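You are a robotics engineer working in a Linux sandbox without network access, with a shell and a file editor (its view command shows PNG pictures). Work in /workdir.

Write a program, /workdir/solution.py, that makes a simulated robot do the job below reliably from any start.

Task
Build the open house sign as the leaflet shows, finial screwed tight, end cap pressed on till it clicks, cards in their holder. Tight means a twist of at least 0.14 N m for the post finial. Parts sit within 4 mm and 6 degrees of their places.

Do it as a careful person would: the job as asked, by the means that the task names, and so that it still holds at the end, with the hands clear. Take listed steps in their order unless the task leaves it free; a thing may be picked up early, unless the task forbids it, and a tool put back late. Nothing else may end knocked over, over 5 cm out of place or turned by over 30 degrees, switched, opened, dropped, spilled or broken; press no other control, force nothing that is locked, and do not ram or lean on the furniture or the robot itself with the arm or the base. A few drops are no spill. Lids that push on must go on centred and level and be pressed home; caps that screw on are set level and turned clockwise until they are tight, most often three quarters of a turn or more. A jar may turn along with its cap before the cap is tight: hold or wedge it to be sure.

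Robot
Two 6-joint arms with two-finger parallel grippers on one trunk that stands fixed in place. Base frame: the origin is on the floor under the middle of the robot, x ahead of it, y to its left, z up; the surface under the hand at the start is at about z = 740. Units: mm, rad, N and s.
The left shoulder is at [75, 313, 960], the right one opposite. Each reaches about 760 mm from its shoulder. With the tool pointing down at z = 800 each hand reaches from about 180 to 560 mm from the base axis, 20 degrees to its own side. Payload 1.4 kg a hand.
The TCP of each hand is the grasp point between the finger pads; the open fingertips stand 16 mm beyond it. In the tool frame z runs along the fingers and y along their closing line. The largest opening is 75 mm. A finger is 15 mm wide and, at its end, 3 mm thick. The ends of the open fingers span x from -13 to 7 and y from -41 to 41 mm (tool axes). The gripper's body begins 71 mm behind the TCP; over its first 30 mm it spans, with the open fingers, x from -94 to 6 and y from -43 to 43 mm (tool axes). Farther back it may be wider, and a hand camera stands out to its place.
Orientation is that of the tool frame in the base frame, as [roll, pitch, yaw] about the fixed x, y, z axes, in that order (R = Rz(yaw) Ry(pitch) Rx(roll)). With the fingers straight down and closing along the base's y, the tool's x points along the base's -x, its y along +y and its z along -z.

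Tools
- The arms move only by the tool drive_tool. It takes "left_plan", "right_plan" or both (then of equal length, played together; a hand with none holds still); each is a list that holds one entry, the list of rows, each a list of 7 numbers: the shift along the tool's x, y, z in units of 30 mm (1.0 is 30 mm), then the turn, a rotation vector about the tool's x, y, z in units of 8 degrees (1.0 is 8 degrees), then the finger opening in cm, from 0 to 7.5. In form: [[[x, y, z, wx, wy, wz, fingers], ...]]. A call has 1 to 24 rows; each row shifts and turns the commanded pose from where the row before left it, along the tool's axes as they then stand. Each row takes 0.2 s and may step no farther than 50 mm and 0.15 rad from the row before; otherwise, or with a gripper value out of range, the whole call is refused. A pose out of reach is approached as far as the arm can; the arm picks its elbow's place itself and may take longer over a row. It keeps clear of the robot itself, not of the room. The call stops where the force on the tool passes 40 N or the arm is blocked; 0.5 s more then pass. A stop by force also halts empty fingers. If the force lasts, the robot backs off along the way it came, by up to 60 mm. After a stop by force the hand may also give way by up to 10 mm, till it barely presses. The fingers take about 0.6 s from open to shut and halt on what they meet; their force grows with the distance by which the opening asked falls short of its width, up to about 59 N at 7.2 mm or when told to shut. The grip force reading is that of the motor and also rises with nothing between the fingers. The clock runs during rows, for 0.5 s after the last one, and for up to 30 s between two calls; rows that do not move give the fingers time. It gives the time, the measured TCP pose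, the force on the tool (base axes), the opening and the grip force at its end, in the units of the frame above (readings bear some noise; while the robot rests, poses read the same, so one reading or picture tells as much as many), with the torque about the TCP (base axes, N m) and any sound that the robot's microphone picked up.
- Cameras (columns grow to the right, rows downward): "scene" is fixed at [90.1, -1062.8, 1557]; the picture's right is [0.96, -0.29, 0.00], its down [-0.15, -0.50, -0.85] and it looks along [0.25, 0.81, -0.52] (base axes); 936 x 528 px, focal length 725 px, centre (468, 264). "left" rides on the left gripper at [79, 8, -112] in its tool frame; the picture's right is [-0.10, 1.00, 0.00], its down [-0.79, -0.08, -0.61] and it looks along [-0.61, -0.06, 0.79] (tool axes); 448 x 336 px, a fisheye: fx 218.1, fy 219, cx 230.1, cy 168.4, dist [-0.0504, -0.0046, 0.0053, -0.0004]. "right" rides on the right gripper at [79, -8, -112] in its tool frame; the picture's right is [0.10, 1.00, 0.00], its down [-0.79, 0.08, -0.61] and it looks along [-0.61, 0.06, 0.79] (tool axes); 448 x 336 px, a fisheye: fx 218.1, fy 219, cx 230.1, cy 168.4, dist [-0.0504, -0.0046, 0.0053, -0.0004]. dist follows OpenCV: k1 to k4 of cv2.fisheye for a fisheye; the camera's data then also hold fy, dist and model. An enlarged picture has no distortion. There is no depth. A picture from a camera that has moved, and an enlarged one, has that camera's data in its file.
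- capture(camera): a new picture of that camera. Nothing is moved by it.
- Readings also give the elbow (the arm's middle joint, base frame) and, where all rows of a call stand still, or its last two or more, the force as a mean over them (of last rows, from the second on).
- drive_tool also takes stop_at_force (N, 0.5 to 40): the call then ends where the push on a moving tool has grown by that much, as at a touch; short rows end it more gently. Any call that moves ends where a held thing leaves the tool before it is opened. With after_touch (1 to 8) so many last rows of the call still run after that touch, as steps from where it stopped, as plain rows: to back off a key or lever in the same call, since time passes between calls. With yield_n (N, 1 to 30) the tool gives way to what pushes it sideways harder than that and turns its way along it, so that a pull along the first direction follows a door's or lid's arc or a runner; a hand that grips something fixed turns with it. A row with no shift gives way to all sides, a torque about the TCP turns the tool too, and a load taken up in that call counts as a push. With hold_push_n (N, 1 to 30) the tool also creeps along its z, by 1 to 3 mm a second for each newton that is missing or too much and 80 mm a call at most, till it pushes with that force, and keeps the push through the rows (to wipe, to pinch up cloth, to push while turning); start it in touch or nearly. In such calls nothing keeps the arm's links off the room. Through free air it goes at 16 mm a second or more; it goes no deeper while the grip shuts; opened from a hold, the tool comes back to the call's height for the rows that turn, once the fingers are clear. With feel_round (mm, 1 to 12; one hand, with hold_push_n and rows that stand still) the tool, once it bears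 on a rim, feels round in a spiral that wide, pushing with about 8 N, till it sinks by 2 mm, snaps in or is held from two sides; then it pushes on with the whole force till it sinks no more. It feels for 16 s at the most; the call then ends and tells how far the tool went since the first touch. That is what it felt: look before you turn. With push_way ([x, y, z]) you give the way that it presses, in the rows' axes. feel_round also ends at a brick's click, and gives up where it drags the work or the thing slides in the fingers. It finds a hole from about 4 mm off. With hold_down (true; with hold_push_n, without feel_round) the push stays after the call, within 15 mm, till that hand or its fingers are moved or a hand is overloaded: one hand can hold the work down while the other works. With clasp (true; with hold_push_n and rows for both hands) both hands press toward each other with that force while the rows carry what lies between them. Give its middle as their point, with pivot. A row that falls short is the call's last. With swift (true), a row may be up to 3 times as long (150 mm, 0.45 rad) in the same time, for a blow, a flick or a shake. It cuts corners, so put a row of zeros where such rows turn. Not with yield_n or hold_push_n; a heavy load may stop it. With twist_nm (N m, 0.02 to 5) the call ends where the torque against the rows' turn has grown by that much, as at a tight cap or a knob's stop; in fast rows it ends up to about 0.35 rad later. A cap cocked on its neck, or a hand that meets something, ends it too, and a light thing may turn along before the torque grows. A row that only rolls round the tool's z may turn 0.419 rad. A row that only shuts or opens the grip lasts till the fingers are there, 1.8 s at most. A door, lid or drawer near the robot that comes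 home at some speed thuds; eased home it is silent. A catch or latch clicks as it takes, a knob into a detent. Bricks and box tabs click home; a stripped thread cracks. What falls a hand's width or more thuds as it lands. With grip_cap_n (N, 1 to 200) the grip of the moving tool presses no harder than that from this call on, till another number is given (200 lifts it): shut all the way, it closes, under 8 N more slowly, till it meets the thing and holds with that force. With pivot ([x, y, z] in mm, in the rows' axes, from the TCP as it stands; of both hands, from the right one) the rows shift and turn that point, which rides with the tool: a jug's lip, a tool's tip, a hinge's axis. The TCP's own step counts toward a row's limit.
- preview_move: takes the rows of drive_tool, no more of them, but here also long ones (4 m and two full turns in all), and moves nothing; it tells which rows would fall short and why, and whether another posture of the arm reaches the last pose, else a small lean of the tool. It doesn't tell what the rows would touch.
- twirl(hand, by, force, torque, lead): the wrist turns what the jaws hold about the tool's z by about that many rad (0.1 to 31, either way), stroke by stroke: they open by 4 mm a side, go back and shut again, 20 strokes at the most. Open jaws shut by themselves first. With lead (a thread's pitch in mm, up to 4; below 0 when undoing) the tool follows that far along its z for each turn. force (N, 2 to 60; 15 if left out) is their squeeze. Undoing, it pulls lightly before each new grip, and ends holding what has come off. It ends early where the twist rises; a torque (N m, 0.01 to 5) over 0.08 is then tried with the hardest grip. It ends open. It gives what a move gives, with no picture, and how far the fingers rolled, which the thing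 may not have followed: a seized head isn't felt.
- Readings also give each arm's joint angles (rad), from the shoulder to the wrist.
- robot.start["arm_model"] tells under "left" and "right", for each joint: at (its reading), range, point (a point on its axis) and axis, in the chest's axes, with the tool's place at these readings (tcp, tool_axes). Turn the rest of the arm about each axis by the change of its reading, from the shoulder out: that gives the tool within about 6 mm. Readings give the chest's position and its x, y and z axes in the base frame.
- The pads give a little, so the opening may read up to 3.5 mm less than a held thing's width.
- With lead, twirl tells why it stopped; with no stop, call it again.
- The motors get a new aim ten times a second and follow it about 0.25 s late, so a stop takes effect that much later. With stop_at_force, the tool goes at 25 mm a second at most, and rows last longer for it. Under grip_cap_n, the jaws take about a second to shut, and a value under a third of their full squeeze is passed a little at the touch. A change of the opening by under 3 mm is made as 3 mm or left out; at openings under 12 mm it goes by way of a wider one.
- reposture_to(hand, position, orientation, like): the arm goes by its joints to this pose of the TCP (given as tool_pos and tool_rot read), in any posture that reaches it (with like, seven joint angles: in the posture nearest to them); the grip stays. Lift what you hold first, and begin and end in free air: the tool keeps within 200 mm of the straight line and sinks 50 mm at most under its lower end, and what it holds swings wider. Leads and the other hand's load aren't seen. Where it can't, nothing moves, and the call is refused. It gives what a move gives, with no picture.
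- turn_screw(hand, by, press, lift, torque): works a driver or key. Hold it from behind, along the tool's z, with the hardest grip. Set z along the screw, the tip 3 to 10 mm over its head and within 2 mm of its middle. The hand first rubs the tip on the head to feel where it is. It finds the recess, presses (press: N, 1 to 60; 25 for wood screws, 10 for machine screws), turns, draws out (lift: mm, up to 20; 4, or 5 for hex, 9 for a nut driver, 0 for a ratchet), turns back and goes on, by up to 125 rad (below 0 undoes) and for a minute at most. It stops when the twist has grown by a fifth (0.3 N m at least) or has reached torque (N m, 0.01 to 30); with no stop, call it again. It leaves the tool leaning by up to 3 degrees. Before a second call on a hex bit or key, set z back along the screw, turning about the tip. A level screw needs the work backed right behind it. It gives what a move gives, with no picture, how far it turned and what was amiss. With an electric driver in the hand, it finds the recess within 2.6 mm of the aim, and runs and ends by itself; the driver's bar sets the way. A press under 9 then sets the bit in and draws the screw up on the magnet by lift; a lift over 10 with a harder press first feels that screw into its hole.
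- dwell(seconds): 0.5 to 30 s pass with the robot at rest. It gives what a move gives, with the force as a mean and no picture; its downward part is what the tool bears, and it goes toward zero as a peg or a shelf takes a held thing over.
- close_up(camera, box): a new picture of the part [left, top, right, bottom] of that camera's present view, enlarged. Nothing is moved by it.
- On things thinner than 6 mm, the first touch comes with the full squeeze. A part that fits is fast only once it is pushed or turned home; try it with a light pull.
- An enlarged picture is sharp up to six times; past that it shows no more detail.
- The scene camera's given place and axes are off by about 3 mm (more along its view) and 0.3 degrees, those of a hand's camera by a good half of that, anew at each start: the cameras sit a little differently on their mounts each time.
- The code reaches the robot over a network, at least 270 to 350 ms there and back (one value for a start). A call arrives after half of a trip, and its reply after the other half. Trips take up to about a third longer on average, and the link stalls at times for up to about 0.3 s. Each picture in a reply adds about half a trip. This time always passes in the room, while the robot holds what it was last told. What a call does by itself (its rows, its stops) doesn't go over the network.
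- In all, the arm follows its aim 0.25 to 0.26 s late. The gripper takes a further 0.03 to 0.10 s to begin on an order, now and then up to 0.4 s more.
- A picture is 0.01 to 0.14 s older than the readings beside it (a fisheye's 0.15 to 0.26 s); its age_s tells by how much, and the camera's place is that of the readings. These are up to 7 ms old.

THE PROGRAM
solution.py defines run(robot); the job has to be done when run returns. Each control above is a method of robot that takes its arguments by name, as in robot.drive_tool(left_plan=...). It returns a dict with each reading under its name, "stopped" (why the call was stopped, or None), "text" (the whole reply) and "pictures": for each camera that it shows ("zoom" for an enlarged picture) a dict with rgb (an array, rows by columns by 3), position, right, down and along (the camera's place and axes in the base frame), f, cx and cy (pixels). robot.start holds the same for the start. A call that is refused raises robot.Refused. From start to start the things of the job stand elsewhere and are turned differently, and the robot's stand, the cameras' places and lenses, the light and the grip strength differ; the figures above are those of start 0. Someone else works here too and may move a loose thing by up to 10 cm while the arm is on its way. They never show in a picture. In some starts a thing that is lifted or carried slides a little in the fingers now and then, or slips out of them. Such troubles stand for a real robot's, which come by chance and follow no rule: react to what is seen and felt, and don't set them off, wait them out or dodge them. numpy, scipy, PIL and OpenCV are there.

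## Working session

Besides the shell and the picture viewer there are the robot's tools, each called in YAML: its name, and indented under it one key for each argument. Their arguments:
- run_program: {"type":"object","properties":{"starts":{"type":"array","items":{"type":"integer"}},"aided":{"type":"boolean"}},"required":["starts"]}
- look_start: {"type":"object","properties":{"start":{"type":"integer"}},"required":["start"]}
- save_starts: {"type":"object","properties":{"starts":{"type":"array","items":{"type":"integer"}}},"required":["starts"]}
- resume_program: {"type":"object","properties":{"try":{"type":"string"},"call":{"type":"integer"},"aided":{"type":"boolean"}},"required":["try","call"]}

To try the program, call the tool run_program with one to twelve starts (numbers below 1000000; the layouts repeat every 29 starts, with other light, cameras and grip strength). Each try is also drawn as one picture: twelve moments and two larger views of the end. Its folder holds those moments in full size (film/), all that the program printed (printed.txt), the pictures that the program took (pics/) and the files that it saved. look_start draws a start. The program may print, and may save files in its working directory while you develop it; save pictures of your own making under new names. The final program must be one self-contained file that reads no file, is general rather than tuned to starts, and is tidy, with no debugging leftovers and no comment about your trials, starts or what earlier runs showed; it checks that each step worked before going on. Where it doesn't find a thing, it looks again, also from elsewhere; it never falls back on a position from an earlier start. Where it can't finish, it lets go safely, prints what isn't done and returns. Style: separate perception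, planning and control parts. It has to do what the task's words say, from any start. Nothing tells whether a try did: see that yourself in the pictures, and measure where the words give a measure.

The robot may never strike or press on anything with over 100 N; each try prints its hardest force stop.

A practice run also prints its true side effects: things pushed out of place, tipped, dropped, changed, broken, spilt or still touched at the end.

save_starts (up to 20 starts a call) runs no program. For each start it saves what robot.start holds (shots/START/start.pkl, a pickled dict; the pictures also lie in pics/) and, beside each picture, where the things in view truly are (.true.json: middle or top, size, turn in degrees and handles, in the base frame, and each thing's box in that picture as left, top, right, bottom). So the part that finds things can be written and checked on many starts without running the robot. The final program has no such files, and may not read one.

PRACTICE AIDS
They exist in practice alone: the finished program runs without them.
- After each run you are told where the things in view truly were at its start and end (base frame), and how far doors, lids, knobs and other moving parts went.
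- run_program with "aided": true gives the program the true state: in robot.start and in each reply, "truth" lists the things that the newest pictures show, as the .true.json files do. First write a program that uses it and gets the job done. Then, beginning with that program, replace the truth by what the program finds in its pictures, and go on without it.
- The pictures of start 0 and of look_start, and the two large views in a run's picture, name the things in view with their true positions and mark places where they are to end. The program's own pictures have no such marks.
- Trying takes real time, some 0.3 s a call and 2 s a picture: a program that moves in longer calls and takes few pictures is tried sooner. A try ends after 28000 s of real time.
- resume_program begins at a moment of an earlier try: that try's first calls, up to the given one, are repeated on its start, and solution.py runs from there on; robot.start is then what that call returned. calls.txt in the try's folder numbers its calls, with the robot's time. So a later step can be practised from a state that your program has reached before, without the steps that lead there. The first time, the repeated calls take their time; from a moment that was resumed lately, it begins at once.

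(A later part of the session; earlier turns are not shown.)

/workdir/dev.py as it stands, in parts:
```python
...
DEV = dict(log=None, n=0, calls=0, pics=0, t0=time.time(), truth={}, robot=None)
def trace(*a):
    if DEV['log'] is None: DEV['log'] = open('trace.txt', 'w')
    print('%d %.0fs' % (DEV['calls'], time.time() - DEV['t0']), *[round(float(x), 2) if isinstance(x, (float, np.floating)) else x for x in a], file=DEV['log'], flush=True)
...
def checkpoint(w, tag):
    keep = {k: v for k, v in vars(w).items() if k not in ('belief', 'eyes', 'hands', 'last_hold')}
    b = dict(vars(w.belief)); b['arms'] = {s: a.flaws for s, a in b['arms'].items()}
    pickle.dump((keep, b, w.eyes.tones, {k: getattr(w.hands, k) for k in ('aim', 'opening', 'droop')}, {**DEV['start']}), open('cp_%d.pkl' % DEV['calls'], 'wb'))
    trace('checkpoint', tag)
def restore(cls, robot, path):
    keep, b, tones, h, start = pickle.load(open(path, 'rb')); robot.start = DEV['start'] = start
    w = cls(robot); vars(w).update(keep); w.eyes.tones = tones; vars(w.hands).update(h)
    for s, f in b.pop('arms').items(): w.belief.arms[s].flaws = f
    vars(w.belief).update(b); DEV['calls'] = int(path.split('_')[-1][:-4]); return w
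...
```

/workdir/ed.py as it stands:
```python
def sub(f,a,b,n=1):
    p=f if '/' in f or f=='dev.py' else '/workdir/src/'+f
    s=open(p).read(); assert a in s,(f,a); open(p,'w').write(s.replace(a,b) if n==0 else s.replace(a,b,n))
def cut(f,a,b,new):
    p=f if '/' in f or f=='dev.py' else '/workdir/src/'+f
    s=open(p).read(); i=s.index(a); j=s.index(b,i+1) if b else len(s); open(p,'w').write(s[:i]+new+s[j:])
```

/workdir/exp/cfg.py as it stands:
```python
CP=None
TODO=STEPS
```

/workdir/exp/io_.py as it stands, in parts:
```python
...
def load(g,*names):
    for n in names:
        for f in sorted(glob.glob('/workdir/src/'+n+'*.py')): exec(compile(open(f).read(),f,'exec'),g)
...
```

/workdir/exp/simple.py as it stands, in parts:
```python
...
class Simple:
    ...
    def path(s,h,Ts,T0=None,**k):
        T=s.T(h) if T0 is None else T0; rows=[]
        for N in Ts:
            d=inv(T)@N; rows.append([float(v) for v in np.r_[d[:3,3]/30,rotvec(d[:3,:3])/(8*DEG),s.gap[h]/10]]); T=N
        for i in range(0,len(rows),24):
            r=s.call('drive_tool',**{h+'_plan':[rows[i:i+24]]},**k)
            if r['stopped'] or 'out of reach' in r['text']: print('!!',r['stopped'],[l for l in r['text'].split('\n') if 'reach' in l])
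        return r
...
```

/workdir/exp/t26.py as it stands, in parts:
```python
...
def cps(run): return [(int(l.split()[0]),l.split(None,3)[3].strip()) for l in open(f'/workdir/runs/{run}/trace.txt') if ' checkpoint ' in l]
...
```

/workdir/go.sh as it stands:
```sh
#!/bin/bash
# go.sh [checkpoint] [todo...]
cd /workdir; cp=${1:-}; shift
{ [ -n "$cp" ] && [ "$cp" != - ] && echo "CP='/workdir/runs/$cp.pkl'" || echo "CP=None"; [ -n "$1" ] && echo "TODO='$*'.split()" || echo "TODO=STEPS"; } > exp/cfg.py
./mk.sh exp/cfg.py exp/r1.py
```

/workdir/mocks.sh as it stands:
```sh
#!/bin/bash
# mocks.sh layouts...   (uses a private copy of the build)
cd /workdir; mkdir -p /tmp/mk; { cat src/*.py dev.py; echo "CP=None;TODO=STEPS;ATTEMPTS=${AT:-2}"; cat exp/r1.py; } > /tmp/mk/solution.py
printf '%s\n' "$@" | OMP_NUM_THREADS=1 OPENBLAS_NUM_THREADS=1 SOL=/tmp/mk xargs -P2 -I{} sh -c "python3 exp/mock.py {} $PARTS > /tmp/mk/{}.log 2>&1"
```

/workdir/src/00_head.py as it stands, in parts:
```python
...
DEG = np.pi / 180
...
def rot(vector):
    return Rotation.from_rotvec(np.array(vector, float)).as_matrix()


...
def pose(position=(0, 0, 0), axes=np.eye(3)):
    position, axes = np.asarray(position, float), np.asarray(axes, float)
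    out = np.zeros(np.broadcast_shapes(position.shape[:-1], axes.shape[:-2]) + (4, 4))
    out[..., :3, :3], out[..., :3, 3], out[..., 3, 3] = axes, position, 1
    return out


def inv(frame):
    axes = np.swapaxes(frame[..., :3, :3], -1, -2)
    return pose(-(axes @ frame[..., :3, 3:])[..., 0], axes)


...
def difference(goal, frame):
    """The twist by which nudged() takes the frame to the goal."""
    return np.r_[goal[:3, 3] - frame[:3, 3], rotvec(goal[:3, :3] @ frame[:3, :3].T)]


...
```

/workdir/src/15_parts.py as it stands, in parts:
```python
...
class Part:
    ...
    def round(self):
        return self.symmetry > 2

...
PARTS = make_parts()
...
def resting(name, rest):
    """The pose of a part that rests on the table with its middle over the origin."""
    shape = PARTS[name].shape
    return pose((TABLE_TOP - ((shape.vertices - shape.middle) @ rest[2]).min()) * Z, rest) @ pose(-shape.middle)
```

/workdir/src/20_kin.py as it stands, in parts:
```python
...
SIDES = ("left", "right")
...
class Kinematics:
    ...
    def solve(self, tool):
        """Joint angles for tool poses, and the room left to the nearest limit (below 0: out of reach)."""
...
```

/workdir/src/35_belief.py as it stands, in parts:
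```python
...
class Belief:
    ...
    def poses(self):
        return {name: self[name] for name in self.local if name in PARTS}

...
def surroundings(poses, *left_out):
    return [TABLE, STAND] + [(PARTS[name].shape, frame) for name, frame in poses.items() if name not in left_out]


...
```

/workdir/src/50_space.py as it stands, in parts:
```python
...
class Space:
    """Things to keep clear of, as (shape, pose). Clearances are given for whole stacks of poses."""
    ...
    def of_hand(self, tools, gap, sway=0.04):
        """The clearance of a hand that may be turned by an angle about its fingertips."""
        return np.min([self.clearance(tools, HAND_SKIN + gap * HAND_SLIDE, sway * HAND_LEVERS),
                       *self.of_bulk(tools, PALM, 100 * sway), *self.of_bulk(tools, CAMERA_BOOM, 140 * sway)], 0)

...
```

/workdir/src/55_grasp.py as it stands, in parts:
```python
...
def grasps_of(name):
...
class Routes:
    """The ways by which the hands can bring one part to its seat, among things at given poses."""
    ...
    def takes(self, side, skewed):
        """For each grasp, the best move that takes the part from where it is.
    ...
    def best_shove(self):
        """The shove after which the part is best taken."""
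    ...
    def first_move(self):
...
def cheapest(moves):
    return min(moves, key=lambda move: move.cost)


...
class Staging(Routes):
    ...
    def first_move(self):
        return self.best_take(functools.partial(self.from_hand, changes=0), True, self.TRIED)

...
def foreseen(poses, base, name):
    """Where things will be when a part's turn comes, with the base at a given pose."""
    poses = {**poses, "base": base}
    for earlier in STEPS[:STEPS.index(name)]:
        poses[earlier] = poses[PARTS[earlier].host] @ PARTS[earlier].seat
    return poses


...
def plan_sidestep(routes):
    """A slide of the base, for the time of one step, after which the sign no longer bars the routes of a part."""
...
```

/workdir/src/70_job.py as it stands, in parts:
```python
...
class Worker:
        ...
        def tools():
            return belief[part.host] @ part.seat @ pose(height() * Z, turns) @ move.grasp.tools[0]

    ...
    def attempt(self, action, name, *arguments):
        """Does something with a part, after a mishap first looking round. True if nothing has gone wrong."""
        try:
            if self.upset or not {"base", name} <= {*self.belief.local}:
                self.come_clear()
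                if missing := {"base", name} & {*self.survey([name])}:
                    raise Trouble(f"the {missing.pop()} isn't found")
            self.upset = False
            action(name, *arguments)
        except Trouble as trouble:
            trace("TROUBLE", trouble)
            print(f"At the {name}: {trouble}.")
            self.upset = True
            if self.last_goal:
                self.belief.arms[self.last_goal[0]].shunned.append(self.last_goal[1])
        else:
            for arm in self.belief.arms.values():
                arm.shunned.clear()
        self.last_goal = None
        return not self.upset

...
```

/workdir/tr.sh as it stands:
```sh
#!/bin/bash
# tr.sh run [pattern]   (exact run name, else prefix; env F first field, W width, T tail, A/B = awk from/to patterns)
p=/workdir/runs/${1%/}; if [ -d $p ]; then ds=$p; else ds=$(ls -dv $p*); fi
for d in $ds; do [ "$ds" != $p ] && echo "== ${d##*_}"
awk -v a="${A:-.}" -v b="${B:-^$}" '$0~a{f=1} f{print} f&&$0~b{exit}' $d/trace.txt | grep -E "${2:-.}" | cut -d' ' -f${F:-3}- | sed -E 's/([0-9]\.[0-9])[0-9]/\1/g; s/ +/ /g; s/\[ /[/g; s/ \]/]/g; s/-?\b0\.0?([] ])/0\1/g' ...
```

```bash
cd /workdir && cat src/*.py dev.py exp/cfg.py exp/r1.py | diff - solution.py && echo "src == last build"; grep -c "is_misread\|cocked_poses\|\"bench\"" src/*.py | tr '\n' ' '; echo; for k in $(seq 0 28); do echo -n "$k:$(ls shots/$k/pics | wc -l)/$(ls shots/$k | wc -l) "; done; echo; du -sh exp v pics shots old runs/0[0-3]* 2>/dev/null | sort -h | tail -8; du -sh runs/mock0; ls -la runs/mock0 | head -5; cat exp/cp.py exp/t26.py | head -70; grep -c bench exp/mock.py exp/r1.py dev.py
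```

```text
src == last build
src/00_head.py:0 src/10_shape.py:0 src/15_parts.py:2 src/20_kin.py:0 src/30_view.py:0 src/35_belief.py:0 src/37_find.py:0 src/38_eyes.py:2 src/50_space.py:0 src/52_path.py:0 src/55_grasp.py:1 src/60_hands.py:0 src/70_job.py:4 
0:9/2 1:9/2 2:9/2 3:9/2 4:9/2 5:9/2 6:9/2 7:9/2 8:9/2 9:9/2 10:9/2 11:9/2 12:9/2 13:9/2 14:9/2 15:0/1 16:0/1 17:0/1 18:0/1 19:0/1 20:0/1 21:0/1 22:0/1 23:0/1 24:0/1 25:0/1 26:0/1 27:0/1 28:0/1 
67M	runs/039_start2
75M	runs/035_start39
77M	runs/039_start13
87M	runs/039_start5
100M	runs/039_start1
110M	runs/039_start0
118M	runs/039_start7
136M	runs/039_start9
163M	runs/mock0
total 166456
drwxr-xr-x   2 agent agent    4096 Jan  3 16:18 .
drwxr-xr-x 155 agent agent    4096 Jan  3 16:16 ..
-rw-r--r--   1 agent agent 2542925 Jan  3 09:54 cp_100.pkl
-rw-r--r--   1 agent agent 2542926 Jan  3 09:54 cp_107.pkl
import sys,pickle,glob,re,os; sys.path.insert(0,'/workdir')
import solution as S
from solution import *
class R0:
    class Refused(Exception): pass
def load(run,call):
    return restore(Worker,R0(),f'/workdir/runs/{run}/cp_{call}.pkl')
import json
from PIL import Image
def pic(run,call):
    calls=[int(l.split()[0]) for l in open(f'/workdir/runs/{run}/calls.txt') if 'capture' in l or 'close_up' in l]
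    fs=sorted(glob.glob(f'/workdir/runs/{run}/pics/*.png'),key=lambda f:int(os.path.basename(f).split('_')[0]))
    f=fs[len(fs)-len(calls)+calls.index(call)]
    return {**json.load(open(f[:-3]+'json')),'rgb':np.array(Image.open(f).convert('RGB'))}
def show(B,views,names,out='/workdir/v/a.png',sc=.6):
    cv2.imwrite(out,cv2.resize(np.hstack([overlay(B,v,names) for v in views])[...,::-1],None,fx=sc,fy=sc,interpolation=cv2.INTER_AREA))
def views_at(w,run,call,cams):
    return [w.eyes.view_of(c,Picture(pic(run,call+k),np.median(w.eyes.tones[c],0))) for k,c in enumerate(cams)]
def last_views(w,run,call):
    kinds={int(l.split()[0]):l.split()[3] for l in open(f'/workdir/runs/{run}/calls.txt') if l.split()[0].isdigit()}
    out=[]
    while kinds[call] in('capture','close_up'):
        d=pic(run,call); c=min(('scene',*SIDES),key=lambda c:norm(w.belief[c+' camera'][:3,3]-d['position']))
        out.insert(0,w.eyes.view_of(c,Picture(d,np.median(w.eyes.tones[c],0)))); call-=1
    return out
def pose_arms(w,run,calls):
    """sets the joints from whole pictures: calls={side:call}"""
    st=S.DEV['start']
    for side,c in calls.items():
        arm=Kinematics(side,st); mount=inv(arm.tool(arm.angles(st[f'{side}_joint angles'])))@camera_pose(st['pictures'][side])
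        w.belief.q[side]=arm.solve(camera_pose(pic(run,c))@inv(mount))[0]; w.belief.gap[side]=75; w.belief.put(side,pose(),spread(1.5,.4),side+' arm')
    w.belief.follow_joints()
from cp import *
from t7 import draw,scene,save
S.trace=lambda *a:None
def cps(run): return [(int(l.split()[0]),l.split(None,3)[3].strip()) for l in open(f'/workdir/runs/{run}/trace.txt') if ' checkpoint ' in l]
if __name__=='__main__':
    c=cps('040_start1')
    for k,t in c[:1]+c[-1:]: b=load('040_start1',k).belief['base']; print(t,b[:2,3],np.arctan2(b[1,0],b[0,0])/DEG)
    for name in ('finial','cap','peg'):
      for d in sorted(glob.glob('/workdir/runs/039*')+glob.glob('/workdir/runs/040*')):
        run=os.path.basename(d); L=open(d+'/trace.txt').read().split('\n')
        for i,l in enumerate(L):
            if l.endswith(f'checkpoint {name} take'):
                B=load(run,l.split()[0]).belief; h=np.array(L[i-1].split('[')[1][:-1].split(),float); g=[m for m in L[i-6:i] if ' gap ' in m][-1].split()[3:]
                plan=inv(screw(h*(1,1,1,DEG,DEG,DEG)))@B.local[name]; mid=[p[0] for p in PARTS[name].pinches if p[2]==float(g[1])][name=='peg']
                print(name[0],'%.0f:%.1f/%.0f'%(apply(plan,mid)[2],float(g[0])-float(g[1]),norm(h[3:])),end=' | ')
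      print()
    print(cps('040_start7')[-2:],cps('040_start5')[-2:],len(HAND_SKIN))
exp/mock.py:0
exp/r1.py:0
dev.py:0
```

```bash
cd /workdir && rm -rf runs/mock* runs/00* runs/01* runs/02* runs/03[0-8]* runs/04[1-5]* old/src_043 old/src_044 && find runs -name 'f[0-9]*.jpg' -delete && du -sh runs && ls runs/040_start1 | grep -v '^cp_' | tr '\n' ' '; ls runs/040_start1/pics | wc -l; ls runs/039_start1/pics | wc -l; du -sh v pics exp shots; python3 - <<'E'
import sys; sys.path.insert(0,'/workdir')
from ed import *
sub('dev.py',"""{k: getattr(w.hands, k) for k in ('aim', 'opening', 'droop')}, {**DEV['start']}), open('cp_%d.pkl' % DEV['calls'], 'wb'))
""","""{k: getattr(w.hands, k) for k in ('aim', 'opening', 'droop')}, None), open('cp_%d.pkl' % DEV['calls'], 'wb'))
    if not DEV.get('kept'): DEV['kept'] = 1; pickle.dump({**DEV['start']}, open('start.pkl', 'wb'))
""")
sub('dev.py',"robot.start = DEV['start'] = start\n","robot.start = DEV['start'] = start or pickle.load(open(os.path.dirname(path) + '/start.pkl', 'rb'))\n")
E
mkdir old/src_045 && cp src/*.py old/src_045/
```

```text
875M	runs
calls.txt film.png printed.txt solution.py trace.txt 0
0
24M	v
4.0K	pics
11M	exp
51M	shotsls: cannot access 'runs/040_start1/pics': No such file or directory
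ls: cannot access 'runs/039_start1/pics': No such file or directory
```

save_starts:
  starts: [15,16,17,18,19,20,21,22,23,24,25,26,27,28]

```text
shots/15: start.pkl, pics/000_scene.true.json, pics/000_right.true.json, pics/000_left.true.json
shots/16: start.pkl, pics/000_scene.true.json, pics/000_right.true.json, pics/000_left.true.json
shots/17: start.pkl, pics/000_scene.true.json, pics/000_right.true.json, pics/000_left.true.json
shots/18: start.pkl, pics/000_scene.true.json, pics/000_right.true.json, pics/000_left.true.json
shots/19: start.pkl, pics/000_scene.true.json, pics/000_right.true.json, pics/000_left.true.json
shots/20: start.pkl, pics/000_scene.true.json, pics/000_right.true.json, pics/000_left.true.json
shots/21: start.pkl, pics/000_scene.true.json, pics/000_right.true.json, pics/000_left.true.json
shots/22: start.pkl, pics/000_scene.true.json, pics/000_right.true.json, pics/000_left.true.json
shots/23: start.pkl, pics/000_scene.true.json, pics/000_right.true.json, pics/000_left.true.json
shots/24: start.pkl, pics/000_scene.true.json, pics/000_right.true.json, pics/000_left.true.json
shots/25: start.pkl, pics/000_scene.true.json, pics/000_right.true.json, pics/000_left.true.json
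shots/26: start.pkl, pics/000_scene.true.json, pics/000_right.true.json, pics/000_left.true.json
shots/27: start.pkl, pics/000_scene.true.json, pics/000_right.true.json, pics/000_left.true.json
shots/28: start.pkl, pics/000_scene.true.json, pics/000_right.true.json, pics/000_left.true.json
```

```bash
cd /workdir && for d in runs/039* runs/040*; do for f in $d/cp_*.pkl; do :; done; done; python3 - <<'E'
import pickle,glob,os,sys
sys.path.insert(0,'/workdir')
for d in glob.glob('/workdir/runs/0[34]*'):
    for f in glob.glob(d+'/cp_*.pkl'):
        try: c=pickle.load(open(f,'rb'))
        except Exception as e: os.remove(f); continue
        if c[4] is not None:
            if not os.path.exists(d+'/start.pkl'): pickle.dump(c[4],open(d+'/start.pkl','wb'))
            pickle.dump((*c[:4],None),open(f,'wb'))
E
rm -f v/*; du -sh runs; time PARTS="post arm" ./mocks.sh 18 16; ./tr.sh mock18 'MOVE|BASE|slide|TROUBLE|END';  ./tr.sh mock16 'MOVE|BASE|slide|TROUBLE|END'
```

```text
127M	runs
BASE [-21. 0 18.]
MOVE post take right 5.7 
MOVE post place right 0.3 
MOVE arm take right 9.7 
MOVE arm place right 1.1 
END undone [] true 
BASE [-42. 0 -9.]
MOVE holder take right 50.4 staging
MOVE holder set down right 13.8 staging
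MOVE post take left 6.2 
MOVE post place left 1.0 
MOVE arm take right 5.2 
MOVE arm place right 2.2 
END undone [] true 
real	1m40.717s
user	2m45.537s
sys	0m10.671s
```

View /workdir/shots/18/pics/000_scene.png

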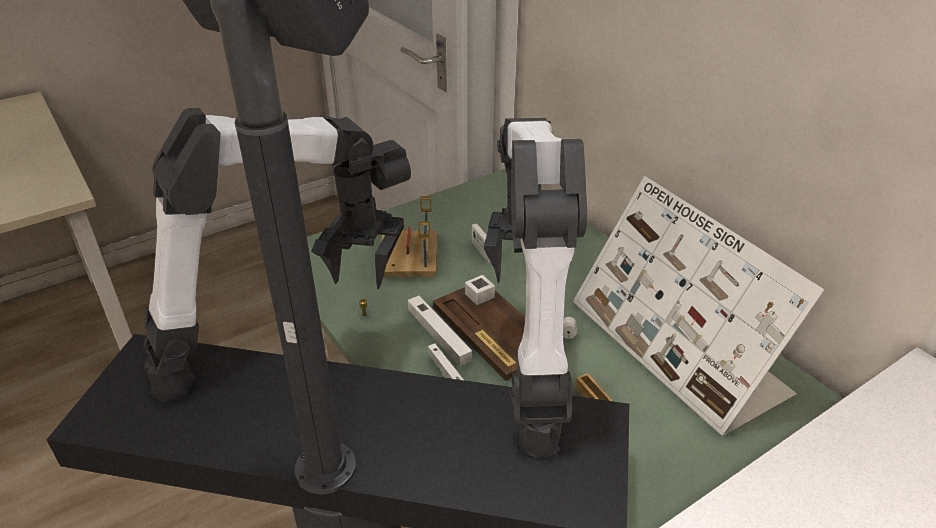

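View /workdir/shots/16/pics/000_scene.png

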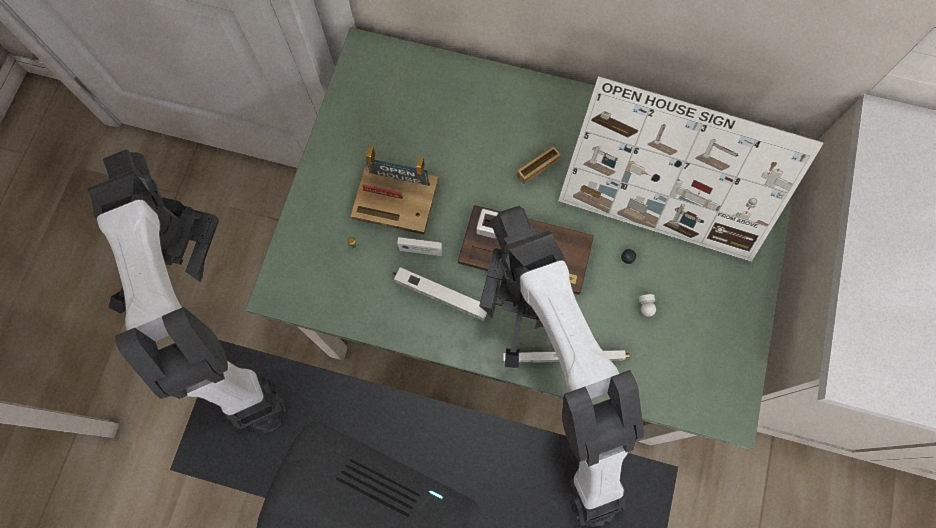

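```bash
cd /workdir && ./go.sh - && time PARTS="post arm peg panel cap rider finial" ./mocks.sh 15 16; ./tr.sh mock16 'MOVE|BASE|TROUBLE|END' | tr '\n' '|'; sed -n 1,256p src/60_hands.py
```

```text
BASE [-42. 0 -9.]|MOVE holder take right 50.4 staging|MOVE holder set down right 13.8 staging|MOVE post take left 6.2 |MOVE post place left 1.0 |MOVE arm take right 5.2 |MOVE arm place right 2.2 |MOVE peg take left 4.8 |MOVE peg place left 1.3 |MOVE panel take left 10.3 |MOVE panel hand over left 9.6 |MOVE panel place right 0.9 |MOVE cap take right 4.9 |MOVE cap place right 1.1 |MOVE rider take left 13.2 |MOVE rider hand over left 9.9 |MOVE rider place right 1.2 |MOVE finial take right 6.1 |MOVE finial place right 2.3 |END undone [] true |# ======================================================================================
# Control: moving the arms
# ======================================================================================

class Trouble(Exception):
    """A step did not go as it should; the text says how."""


class Hands:
    """Drives the soft arms by joint angles, making up for their friction and droop from the readings."""

    FRICTION = np.array([0.8, 3.2, 1.5, 6.5, 6.5, 7.5]) / 1000  # how far each joint trails its aim

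    def __init__(self, robot, belief):
        self.robot, self.belief, self.reply = robot, belief, robot.start
        self.drawn = {side: Kinematics(side, robot.start) for side in SIDES}
        self.aim, self.opening = dict(belief.q), dict.fromkeys(SIDES, WIDEST)
        self.droop = {side: np.zeros(6) for side in SIDES}
        self.clicked = False  # something has been heard to click home, and not to come off since

    def call(self, control, **arguments):
        try:
            self.reply = control(**arguments)
        except self.robot.Refused as refusal:
            raise Trouble(f"a move was refused: {refusal}") from None
        for sound in re.findall("click|snap|pop", " ".join(re.findall("heard: .*", self.reply["text"]))):
            self.clicked = sound != "pop"
        self.belief.read(self.reply)

    def renew_aim(self, side):
        """Commands the present pose outright, so that the aim from which rows count is known."""
        self.aim[side] = self.within_limits(side, self.belief.q[side] + self.droop[side])
        tool = self.drawn[side].tool(self.aim[side])
        self.call(self.robot.reposture_to, hand=side, position=tool[:3, 3].tolist(),
                  orientation=Rotation.from_matrix(tool[:3, :3]).as_euler("xyz").tolist(),
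                  like=list(map(float, self.reply[f"{side}_joint angles"])))

    def within_limits(self, side, q):
        return np.clip(q, self.drawn[side].low + (0.01, 0.01, -0.05, 0.01, 0.01, 0.01), self.drawn[side].high - 0.01)

    def drive(self, aims, pace=1.0, **options):
        """Leads each named hand through its joint aims, in rows of at most pace times the longest allowed.

        A move with a twist stop may end early; the reason is then given back.
        """
        tracks = {side: np.vstack([self.aim[side], self.within_limits(side, np.array(q))]) for side, q in aims.items()}
        knots = np.arange(len(next(iter(tracks.values()))), dtype=float)

        def rows_at(side, times):
            tools = self.drawn[side].tool(np.stack([np.interp(times, knots, q) for q in tracks[side].T], 1))
            steps = inv(tools[:-1]) @ tools[1:]
            return np.c_[steps[:, :3, 3] / 30, rotvec(steps[:, :3, :3]) / (8 * DEG),
                         np.full(len(steps), self.opening[side] / 10)]

        fine = np.linspace(0, knots[-1], 8 * len(knots) - 7)
        sizes = np.max([np.maximum(norm(rows[:, :3]) / 1.45, norm(rows[:, 3:6]) / 0.95)
                        for rows in (rows_at(side, fine) for side in tracks)], 0)
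        counts = np.maximum(np.ceil(8 * sizes.reshape(-1, 8).max(1) / pace), 1)
        times = np.concatenate([[0], *(k + np.arange(1, count + 1) / count for k, count in enumerate(counts))])
        for first in range(0, len(times) - 1, 24):
            plans = {f"{side}_plan": [rows_at(side, times[first:first + 25]).tolist()] for side in tracks}
            self.call(self.robot.drive_tool, **plans, **options)
            if why := self.reply["stopped"]:
                for side in tracks:
                    self.renew_aim(side)
                if "twist_nm" in options and "passed its limit" not in why:
                    return why
                raise Trouble(f"a move was stopped: {why}")
        self.aim.update({side: track[-1] for side, track in tracks.items()})
        return ""

    def joints_for(self, side, tools):
        q, room = self.belief.arms[side].solve(tools @ inv(self.belief.local[side]))
        if np.min(room) < -0.12:
            raise Trouble(f"the {side} hand can't reach that far")
        return q

    def lead(self, side, step):
        """How far the aim must lie beyond the joints while they make a step."""
        return self.droop[side] + np.clip(step, -self.FRICTION, self.FRICTION)

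    def go(self, side, waypoints, pace=1.0, learning=0.4):
        """Goes through joint waypoints in free air, and learns the droop from where it arrives."""
        aims = waypoints + self.lead(side, np.diff([self.belief.q[side], *waypoints], axis=0))
        self.drive({side: [*aims, aims[-1]]}, pace)
        if self.lags(side) and norm(self.reply[f"{side}_contact_force"]) < 12:
            self.renew_aim(side)
            self.drive({side: [aims[-1]] * 2}, 0.3)
        self.check_free(side)
        self.droop[side] = np.clip(self.droop[side] + learning * (waypoints[-1] - self.belief.q[side]), -0.03, 0.03)

    def lags(self, side):
        lag = difference(*self.drawn[side].tool([self.aim[side] - self.droop[side], self.belief.q[side]]))
        lag[2] -= np.clip(lag[2], 0, 6)  # an outstretched arm sags
        if norm(lag[:3]) > 7 or norm(lag[3:]) > 3 * DEG: trace("LAG", lag / (1, 1, 1, DEG, DEG, DEG), self.belief.q[side], self.reply[f"{side}_contact_force"])
        return norm(lag[:3]) > 11 or norm(lag[3:]) > 4 * DEG

    def check_free(self, side):
        """Gives way at once if something has held the hand back."""
        if self.lags(side):
            self.relax(side)
            raise Trouble(f"the {side} hand met something")

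    def relax(self, *sides):
        self.drive({side: np.linspace(self.aim[side], self.belief.q[side] + self.droop[side], 4)[1:] for side in sides})

    def reach(self, side, tool, step=12.0):
        """Goes straight to a true tool pose."""
        start = self.belief[side]
        count = int(norm(difference(tool, start) * (1, 1, 1, 150, 150, 150)) / step) + 1
        self.go(side, self.joints_for(side, np.array([between(start, tool, k / count) for k in range(1, count + 1)])))

    def bends(self, side, point):
        """How far the aims must lie beyond the joints for each newton (along x, y and z) pressed with at a point."""
        return (self.belief.arms[side].jacobian(self.belief.q[side], point)[:3] / Kinematics.STIFFNESS).T

    def grip(self, side, opening, force=200):
        self.opening[side] = float(np.clip(opening, 0, WIDEST))
        self.drive({side: [self.aim[side]] * 3}, grip_cap_n=force)
        return self.belief.gap[side]


class Glide:
    """Leads a hand, or the part in it, along a straight way, on which pose_at gives its pose for each depth.

    While the joints keep turning the same way their lag stays the same, so that one of its points,
    the nose, can be steered finely by small shifts of the aim.
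    """

    CATCH = 2.5  # a leading corner is set about this deep into the mouth

    def __init__(self, hands, side, name, pose_at, nose=(0, 0, 0)):
        self.hands, self.belief, self.side, self.name, self.pose_at = hands, hands.belief, side, name, pose_at
        self.nose, self.askew, self.bias, self.steps = np.array(nose, float), pose(), np.zeros(6), 0
        self.part, self.asked = PARTS.get(name), self.depth

    @property
    def way(self):
        return (self.pose_at(1) - self.pose_at(0))[:3, 3]

    @property
    def point(self):
        return apply(self.belief[self.name], self.nose)

    def miss(self, depth):
        return self.point - apply(self.pose_at(depth) @ self.askew, self.nose)

    @property
    def depth(self):
        return self.miss(0) @ self.way

    @property
    def aside(self):
        return norm(self.miss(self.depth))

    def joints(self, depth, askew):
        wanted = self.pose_at(depth) @ askew
        wanted = shifted(turned(wanted, self.bias[3:], apply(wanted, self.nose)), self.bias[:3])
        return self.hands.joints_for(self.side, wanted @ self.belief.relative(self.side, self.name)[0])

    def aims(self, depths):
        ahead = np.where(np.diff([self.asked, *depths]) < 0, -10, 10)
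        here, there = (np.array([self.joints(depth, self.askew) for depth in each]) for each in (depths, depths + ahead))
        self.asked = depths[-1]
        return here + self.hands.lead(self.side, there - here)

    def stations(self, depth, step):
        return np.linspace(self.asked, depth, int(abs(depth - self.asked) / step) + 3)[1:]

    def steer_to(self, depth):
        """Goes on through free air, and learns from where the nose arrives."""
        self.hands.drive({self.side: self.aims(self.stations(depth, 8))})
        self.hands.check_free(self.side)
        turn = difference(self.belief[self.name], self.pose_at(depth) @ self.askew)[3:]
        trace("steer", depth, self.miss(depth), turn / DEG)
        self.steps += 1
        self.bias -= max(0.7 - 0.1 * self.steps, 0.4) * np.r_[self.miss(depth), turn * (norm(turn) > 0.8 * DEG)]
        if norm(self.bias[:3]) > 14:
            self.relax()
            raise Trouble(f"something holds the {self.side} hand off its way")

    def home_in(self, depth, within, tries=4):
        for _ in range(tries):
            self.steer_to(depth)
            if self.aside < within:
                break

    def sideways(self, out, mm, newtons, twist=0.0):
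        """A change of the aims that makes a nose slide over a face, by a distance and against a drag, and turn on it."""
        jacobian = self.belief.arms[self.side].jacobian(self.belief.q[self.side], self.point)
        give, sink = self.compliance @ out, self.compliance @ self.way
        shift = mm * out + newtons * (give - sink * (give @ self.way) / (sink @ self.way))
        return np.linalg.solve(jacobian, np.r_[shift, twist * self.way])

    def push(self, newtons):
        return self.hands.bends(self.side, self.point) @ self.way * newtons

    @property
    def compliance(self):
        return self.belief.arms[self.side].compliance(self.belief.q[self.side], self.point)

    def press_to(self, depth, force=0.0, wiggle=0.0):
        """Goes on in touch and ends pushing with a force; a wiggle circles and twists about the way meanwhile."""
        aims = self.aims(np.r_[np.linspace(self.asked, depth, 15)[1:] if wiggle else self.stations(depth, 3), depth])
        count, out = len(aims), unit(np.cross(self.way, (1, 2, 3)))
        aims += np.minimum(np.arange(1, count + 1) / 3, 1)[:, None] * self.push(force)
        twist = 0 if self.part is None or self.part.round else 0.5 / norm(self.part.corner)
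        for k in range(1, count - 1) if wiggle else ():
            size = wiggle * min(k / (count - 6), 1)
            aims[k] += self.sideways(rot(self.way * k * 1.2) @ out, size, 0.3 * size, twist * np.sin(0.75 * (count - 1 - k)))
        self.hands.drive({self.side: aims})
        trace("press", depth, force, wiggle, "->", self.depth, self.miss(self.depth), difference(self.belief[self.name], self.pose_at(depth))[3:] / DEG, self.hands.reply[f"{self.side}_contact_force"])
        return self.depth

    def corners(self):
        """The corners of the nose, first those in which a shove also bears it down."""
        bearing, reach = np.linalg.solve(self.compliance, self.way) @ self.pose_at(0)[:3, :3], np.array(self.part.corner)
        return sorted(np.unique(corners(-reach, reach), axis=0), key=lambda corner: -self.inset(corner) @ bearing)

    def inset(self, corner):
        return np.sign(-corner if self.part.hollow else corner) * self.part.inset

    def leaning(self, corner):
        """The part's own motion by which a corner of its nose leads and points into the mouth."""
        slopes = np.clip(self.CATCH / np.maximum(2 * np.abs(corner) - self.part.inset, 1), 3.5 * DEG, 14 * DEG)
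        tilt = np.cross(np.sign(corner) * slopes, self.way @ self.pose_at(0)[:3, :3])
        return shifted(turned(pose(), tilt, self.nose + corner), -self.inset(corner))

    def line_up(self, depth, askew):
        self.asked, self.askew = depth, askew
        self.hands.go(self.side, [self.joints(depth, askew)], pace=0.3, learning=0)

    def edge_in(self, corner, depth):
        """Sets the leading corner in, slides it into the mouth's corner, rights the part there and goes on to a depth."""
        home, push = shifted(self.askew, self.inset(corner)), self.push(1)
        half = turned(pose(), rotvec(home[:3, :3]) / 2, self.nose + corner)
        shove = self.sideways(self.pose_at(0)[:3, :3] @ np.sign(self.inset(corner)), 2.3, 0.6)
        stages = ((1.5, self.askew, 0, 0, 3), (2.5, self.askew, 0, 0.7, 2), (2.5, home, 1, 0.9, 7), (5, half, 1, 1.5, 4),
                  (6, pose(), 0.5, 1.5, 4), (depth, pose(), 0, 2, 3))
        aims, last = [self.hands.aim[self.side]], self.joints(self.asked, self.askew)
        for self.asked, self.askew, aside, ahead, rows in stages:
            q = self.joints(self.asked, self.askew) + aside * shove
            aims += list(np.linspace(aims[-1], q + self.hands.lead(self.side, 3 * (q - last)) + ahead * push, rows + 1)[1:])
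            last = q
        self.hands.drive({self.side: aims[1:]})
        trace("edge", corner, "->", self.depth, self.miss(self.depth))

    def back_to(self, depth):
        self.relax()
        self.hands.drive({self.side: self.aims(self.stations(depth, 4))})

    def relax(self):
        self.asked = self.depth
        self.hands.relax(self.side)


real	1m58.740s
user	3m8.930s
sys	0m7.050s
```

```bash
cd /workdir/exp && cat > t60.py <<'E'
from t26 import *
import time
def at_truth(n,c,yaw,rest=0): return pose((c[0],c[1],0),rot(Z*yaw*DEG))@resting(n,PARTS[n].rests[rest])
def desc(m,n,P):
    if not np.isfinite(m.cost): return m.kind+' inf'
    if m.kind!='take': return f'{m.kind} {m.cost:.1f} {m.side} {(m.part-P["base" if m.kind=="sidestep" else n])[:2,3].round()}'
    tool=m.part@m.grasp.tools[0]
    return f'take {m.side} {m.cost:.1f} w{m.grasp.widths[0]} gap{m.gap} tcp_in_part {(inv(P[n])@tool)[:3,3].round(1)} z {tool[:3,2].round(2)} y {tool[:3,1].round(2)} skew {(difference(m.part,P[n])[3:]/DEG).round()}'
def last(run): 
    w=load(run,cps(run)[-1][0]); return w,w.belief,w.belief.poses()
if __name__=='__main__':
  w,B,P=last('mock15')
  for d in (0,-3,3):
    P['holder']=at_truth('holder',(388+d,106),-92); r=Routes('holder',B.arms,P); m=r.first_move(); print(15,d,desc(m,'holder',P))
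    if np.isfinite(m.cost): print(Space(surroundings(P,'holder')).of_hand((m.part@m.grasp.tools[0])[None],m.gap), B.arms[m.side].solve(m.part@m.grasp.tools[0]))
  w,B,P=last('mock16')
  for c,yaw,rest in (((712,-56),141,0),((742,-12),-141,1),((742,-12),39,1)):
    P['holder']=at_truth('holder',c,yaw,rest); r=Routes('holder',B.arms,P); m=r.first_move(); print(16,c,desc(m,'holder',P))
    r=Routes('holder',B.arms,P,slack=2);m=r.first_move(); print(' slack',desc(m,'holder',P)); print(' ',desc(r.best_shove(),'holder',P)); m=plan_sidestep(r); print(' ',desc(m,'holder',P))
    if np.isfinite(m.cost): Q=foreseen(P,m.part,'holder'); print('  ',desc(Routes('holder',B.arms,Q).first_move(),'holder',Q))
    Q={k:v for k,v in P.items() if k not in w.built}; r=Routes('holder',B.arms,Q)
    for s in SIDES: print('  free',desc(cheapest([replace(m,cost=m.cost+g) for m,g in zip(r.takes(s,True),grasps_of('holder').costs)]),'holder',Q))
E
python3 t60.py
```

```text
15 0 take left 16.2 w5.5 gap19.5 tcp_in_part [-24.5 -10.2  35.8] z [-0.02 -0.5  -0.87] y [-1.    0.03  0.  ] skew [-0. -0.  0.]
[9.41] (array([-0.15,  0.62,  0.56,  0.33, -0.53, -1.7 ]), np.float64(0.3581470579386856))
15 -3 take left 16.2 w5.5 gap19.5 tcp_in_part [-24.5 -10.2  35.8] z [-0.02 -0.5  -0.87] y [-1.    0.03  0.  ] skew [-0. -0.  0.]
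[12.41] (array([-0.15,  0.61,  0.57,  0.32, -0.53, -1.7 ]), np.float64(0.3565661464909744))
15 3 take left 16.3 w5.5 gap19.5 tcp_in_part [-24.5 -10.2  35.8] z [-0.02 -0.5  -0.87] y [-1.    0.03  0.  ] skew [-0. -0.  0.]
[6.41] (array([-0.15,  0.62,  0.55,  0.34, -0.53, -1.7 ]), np.float64(0.3596995186299692))
16 (712, -56) take inf
 slack take inf
  shove inf
  sidestep 22.3 None [-48.  13.]
   take right 33.8 w5.5 gap25.5 tcp_in_part [23.2 15.7 31.2] z [ 0.5   0.19 -0.85] y [-0.51 -0.73 -0.46] skew [-46. -17. 173.]
  free take inf
  free take right 18.2 w26.0 gap75.0 tcp_in_part [42.9  0.  21.8] z [ 0.76  0.04 -0.64] y [-0.05  1.    0.  ] skew [  -0.    0. -138.]
16 (742, -12) take inf
 slack take inf
  shove inf
  sidestep inf
  free take inf
  free take inf
16 (742, -12) take inf
 slack take inf
  shove inf
  sidestep inf
  free take inf
  free take inf
```

```bash
cd /workdir && python3 - <<'E'
import sys; sys.path.insert(0,'/workdir')
from ed import *
sub('src/70_job.py','''            trace("TROUBLE", trouble)
''','''            trace("TROUBLE", trouble)
            trace("WHERE", *[f.name for f in traceback.extract_tb(trouble.__traceback__)][1:])
            checkpoint(self, "trouble")
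''')
E
./go.sh -
```

```text
(no output)
```

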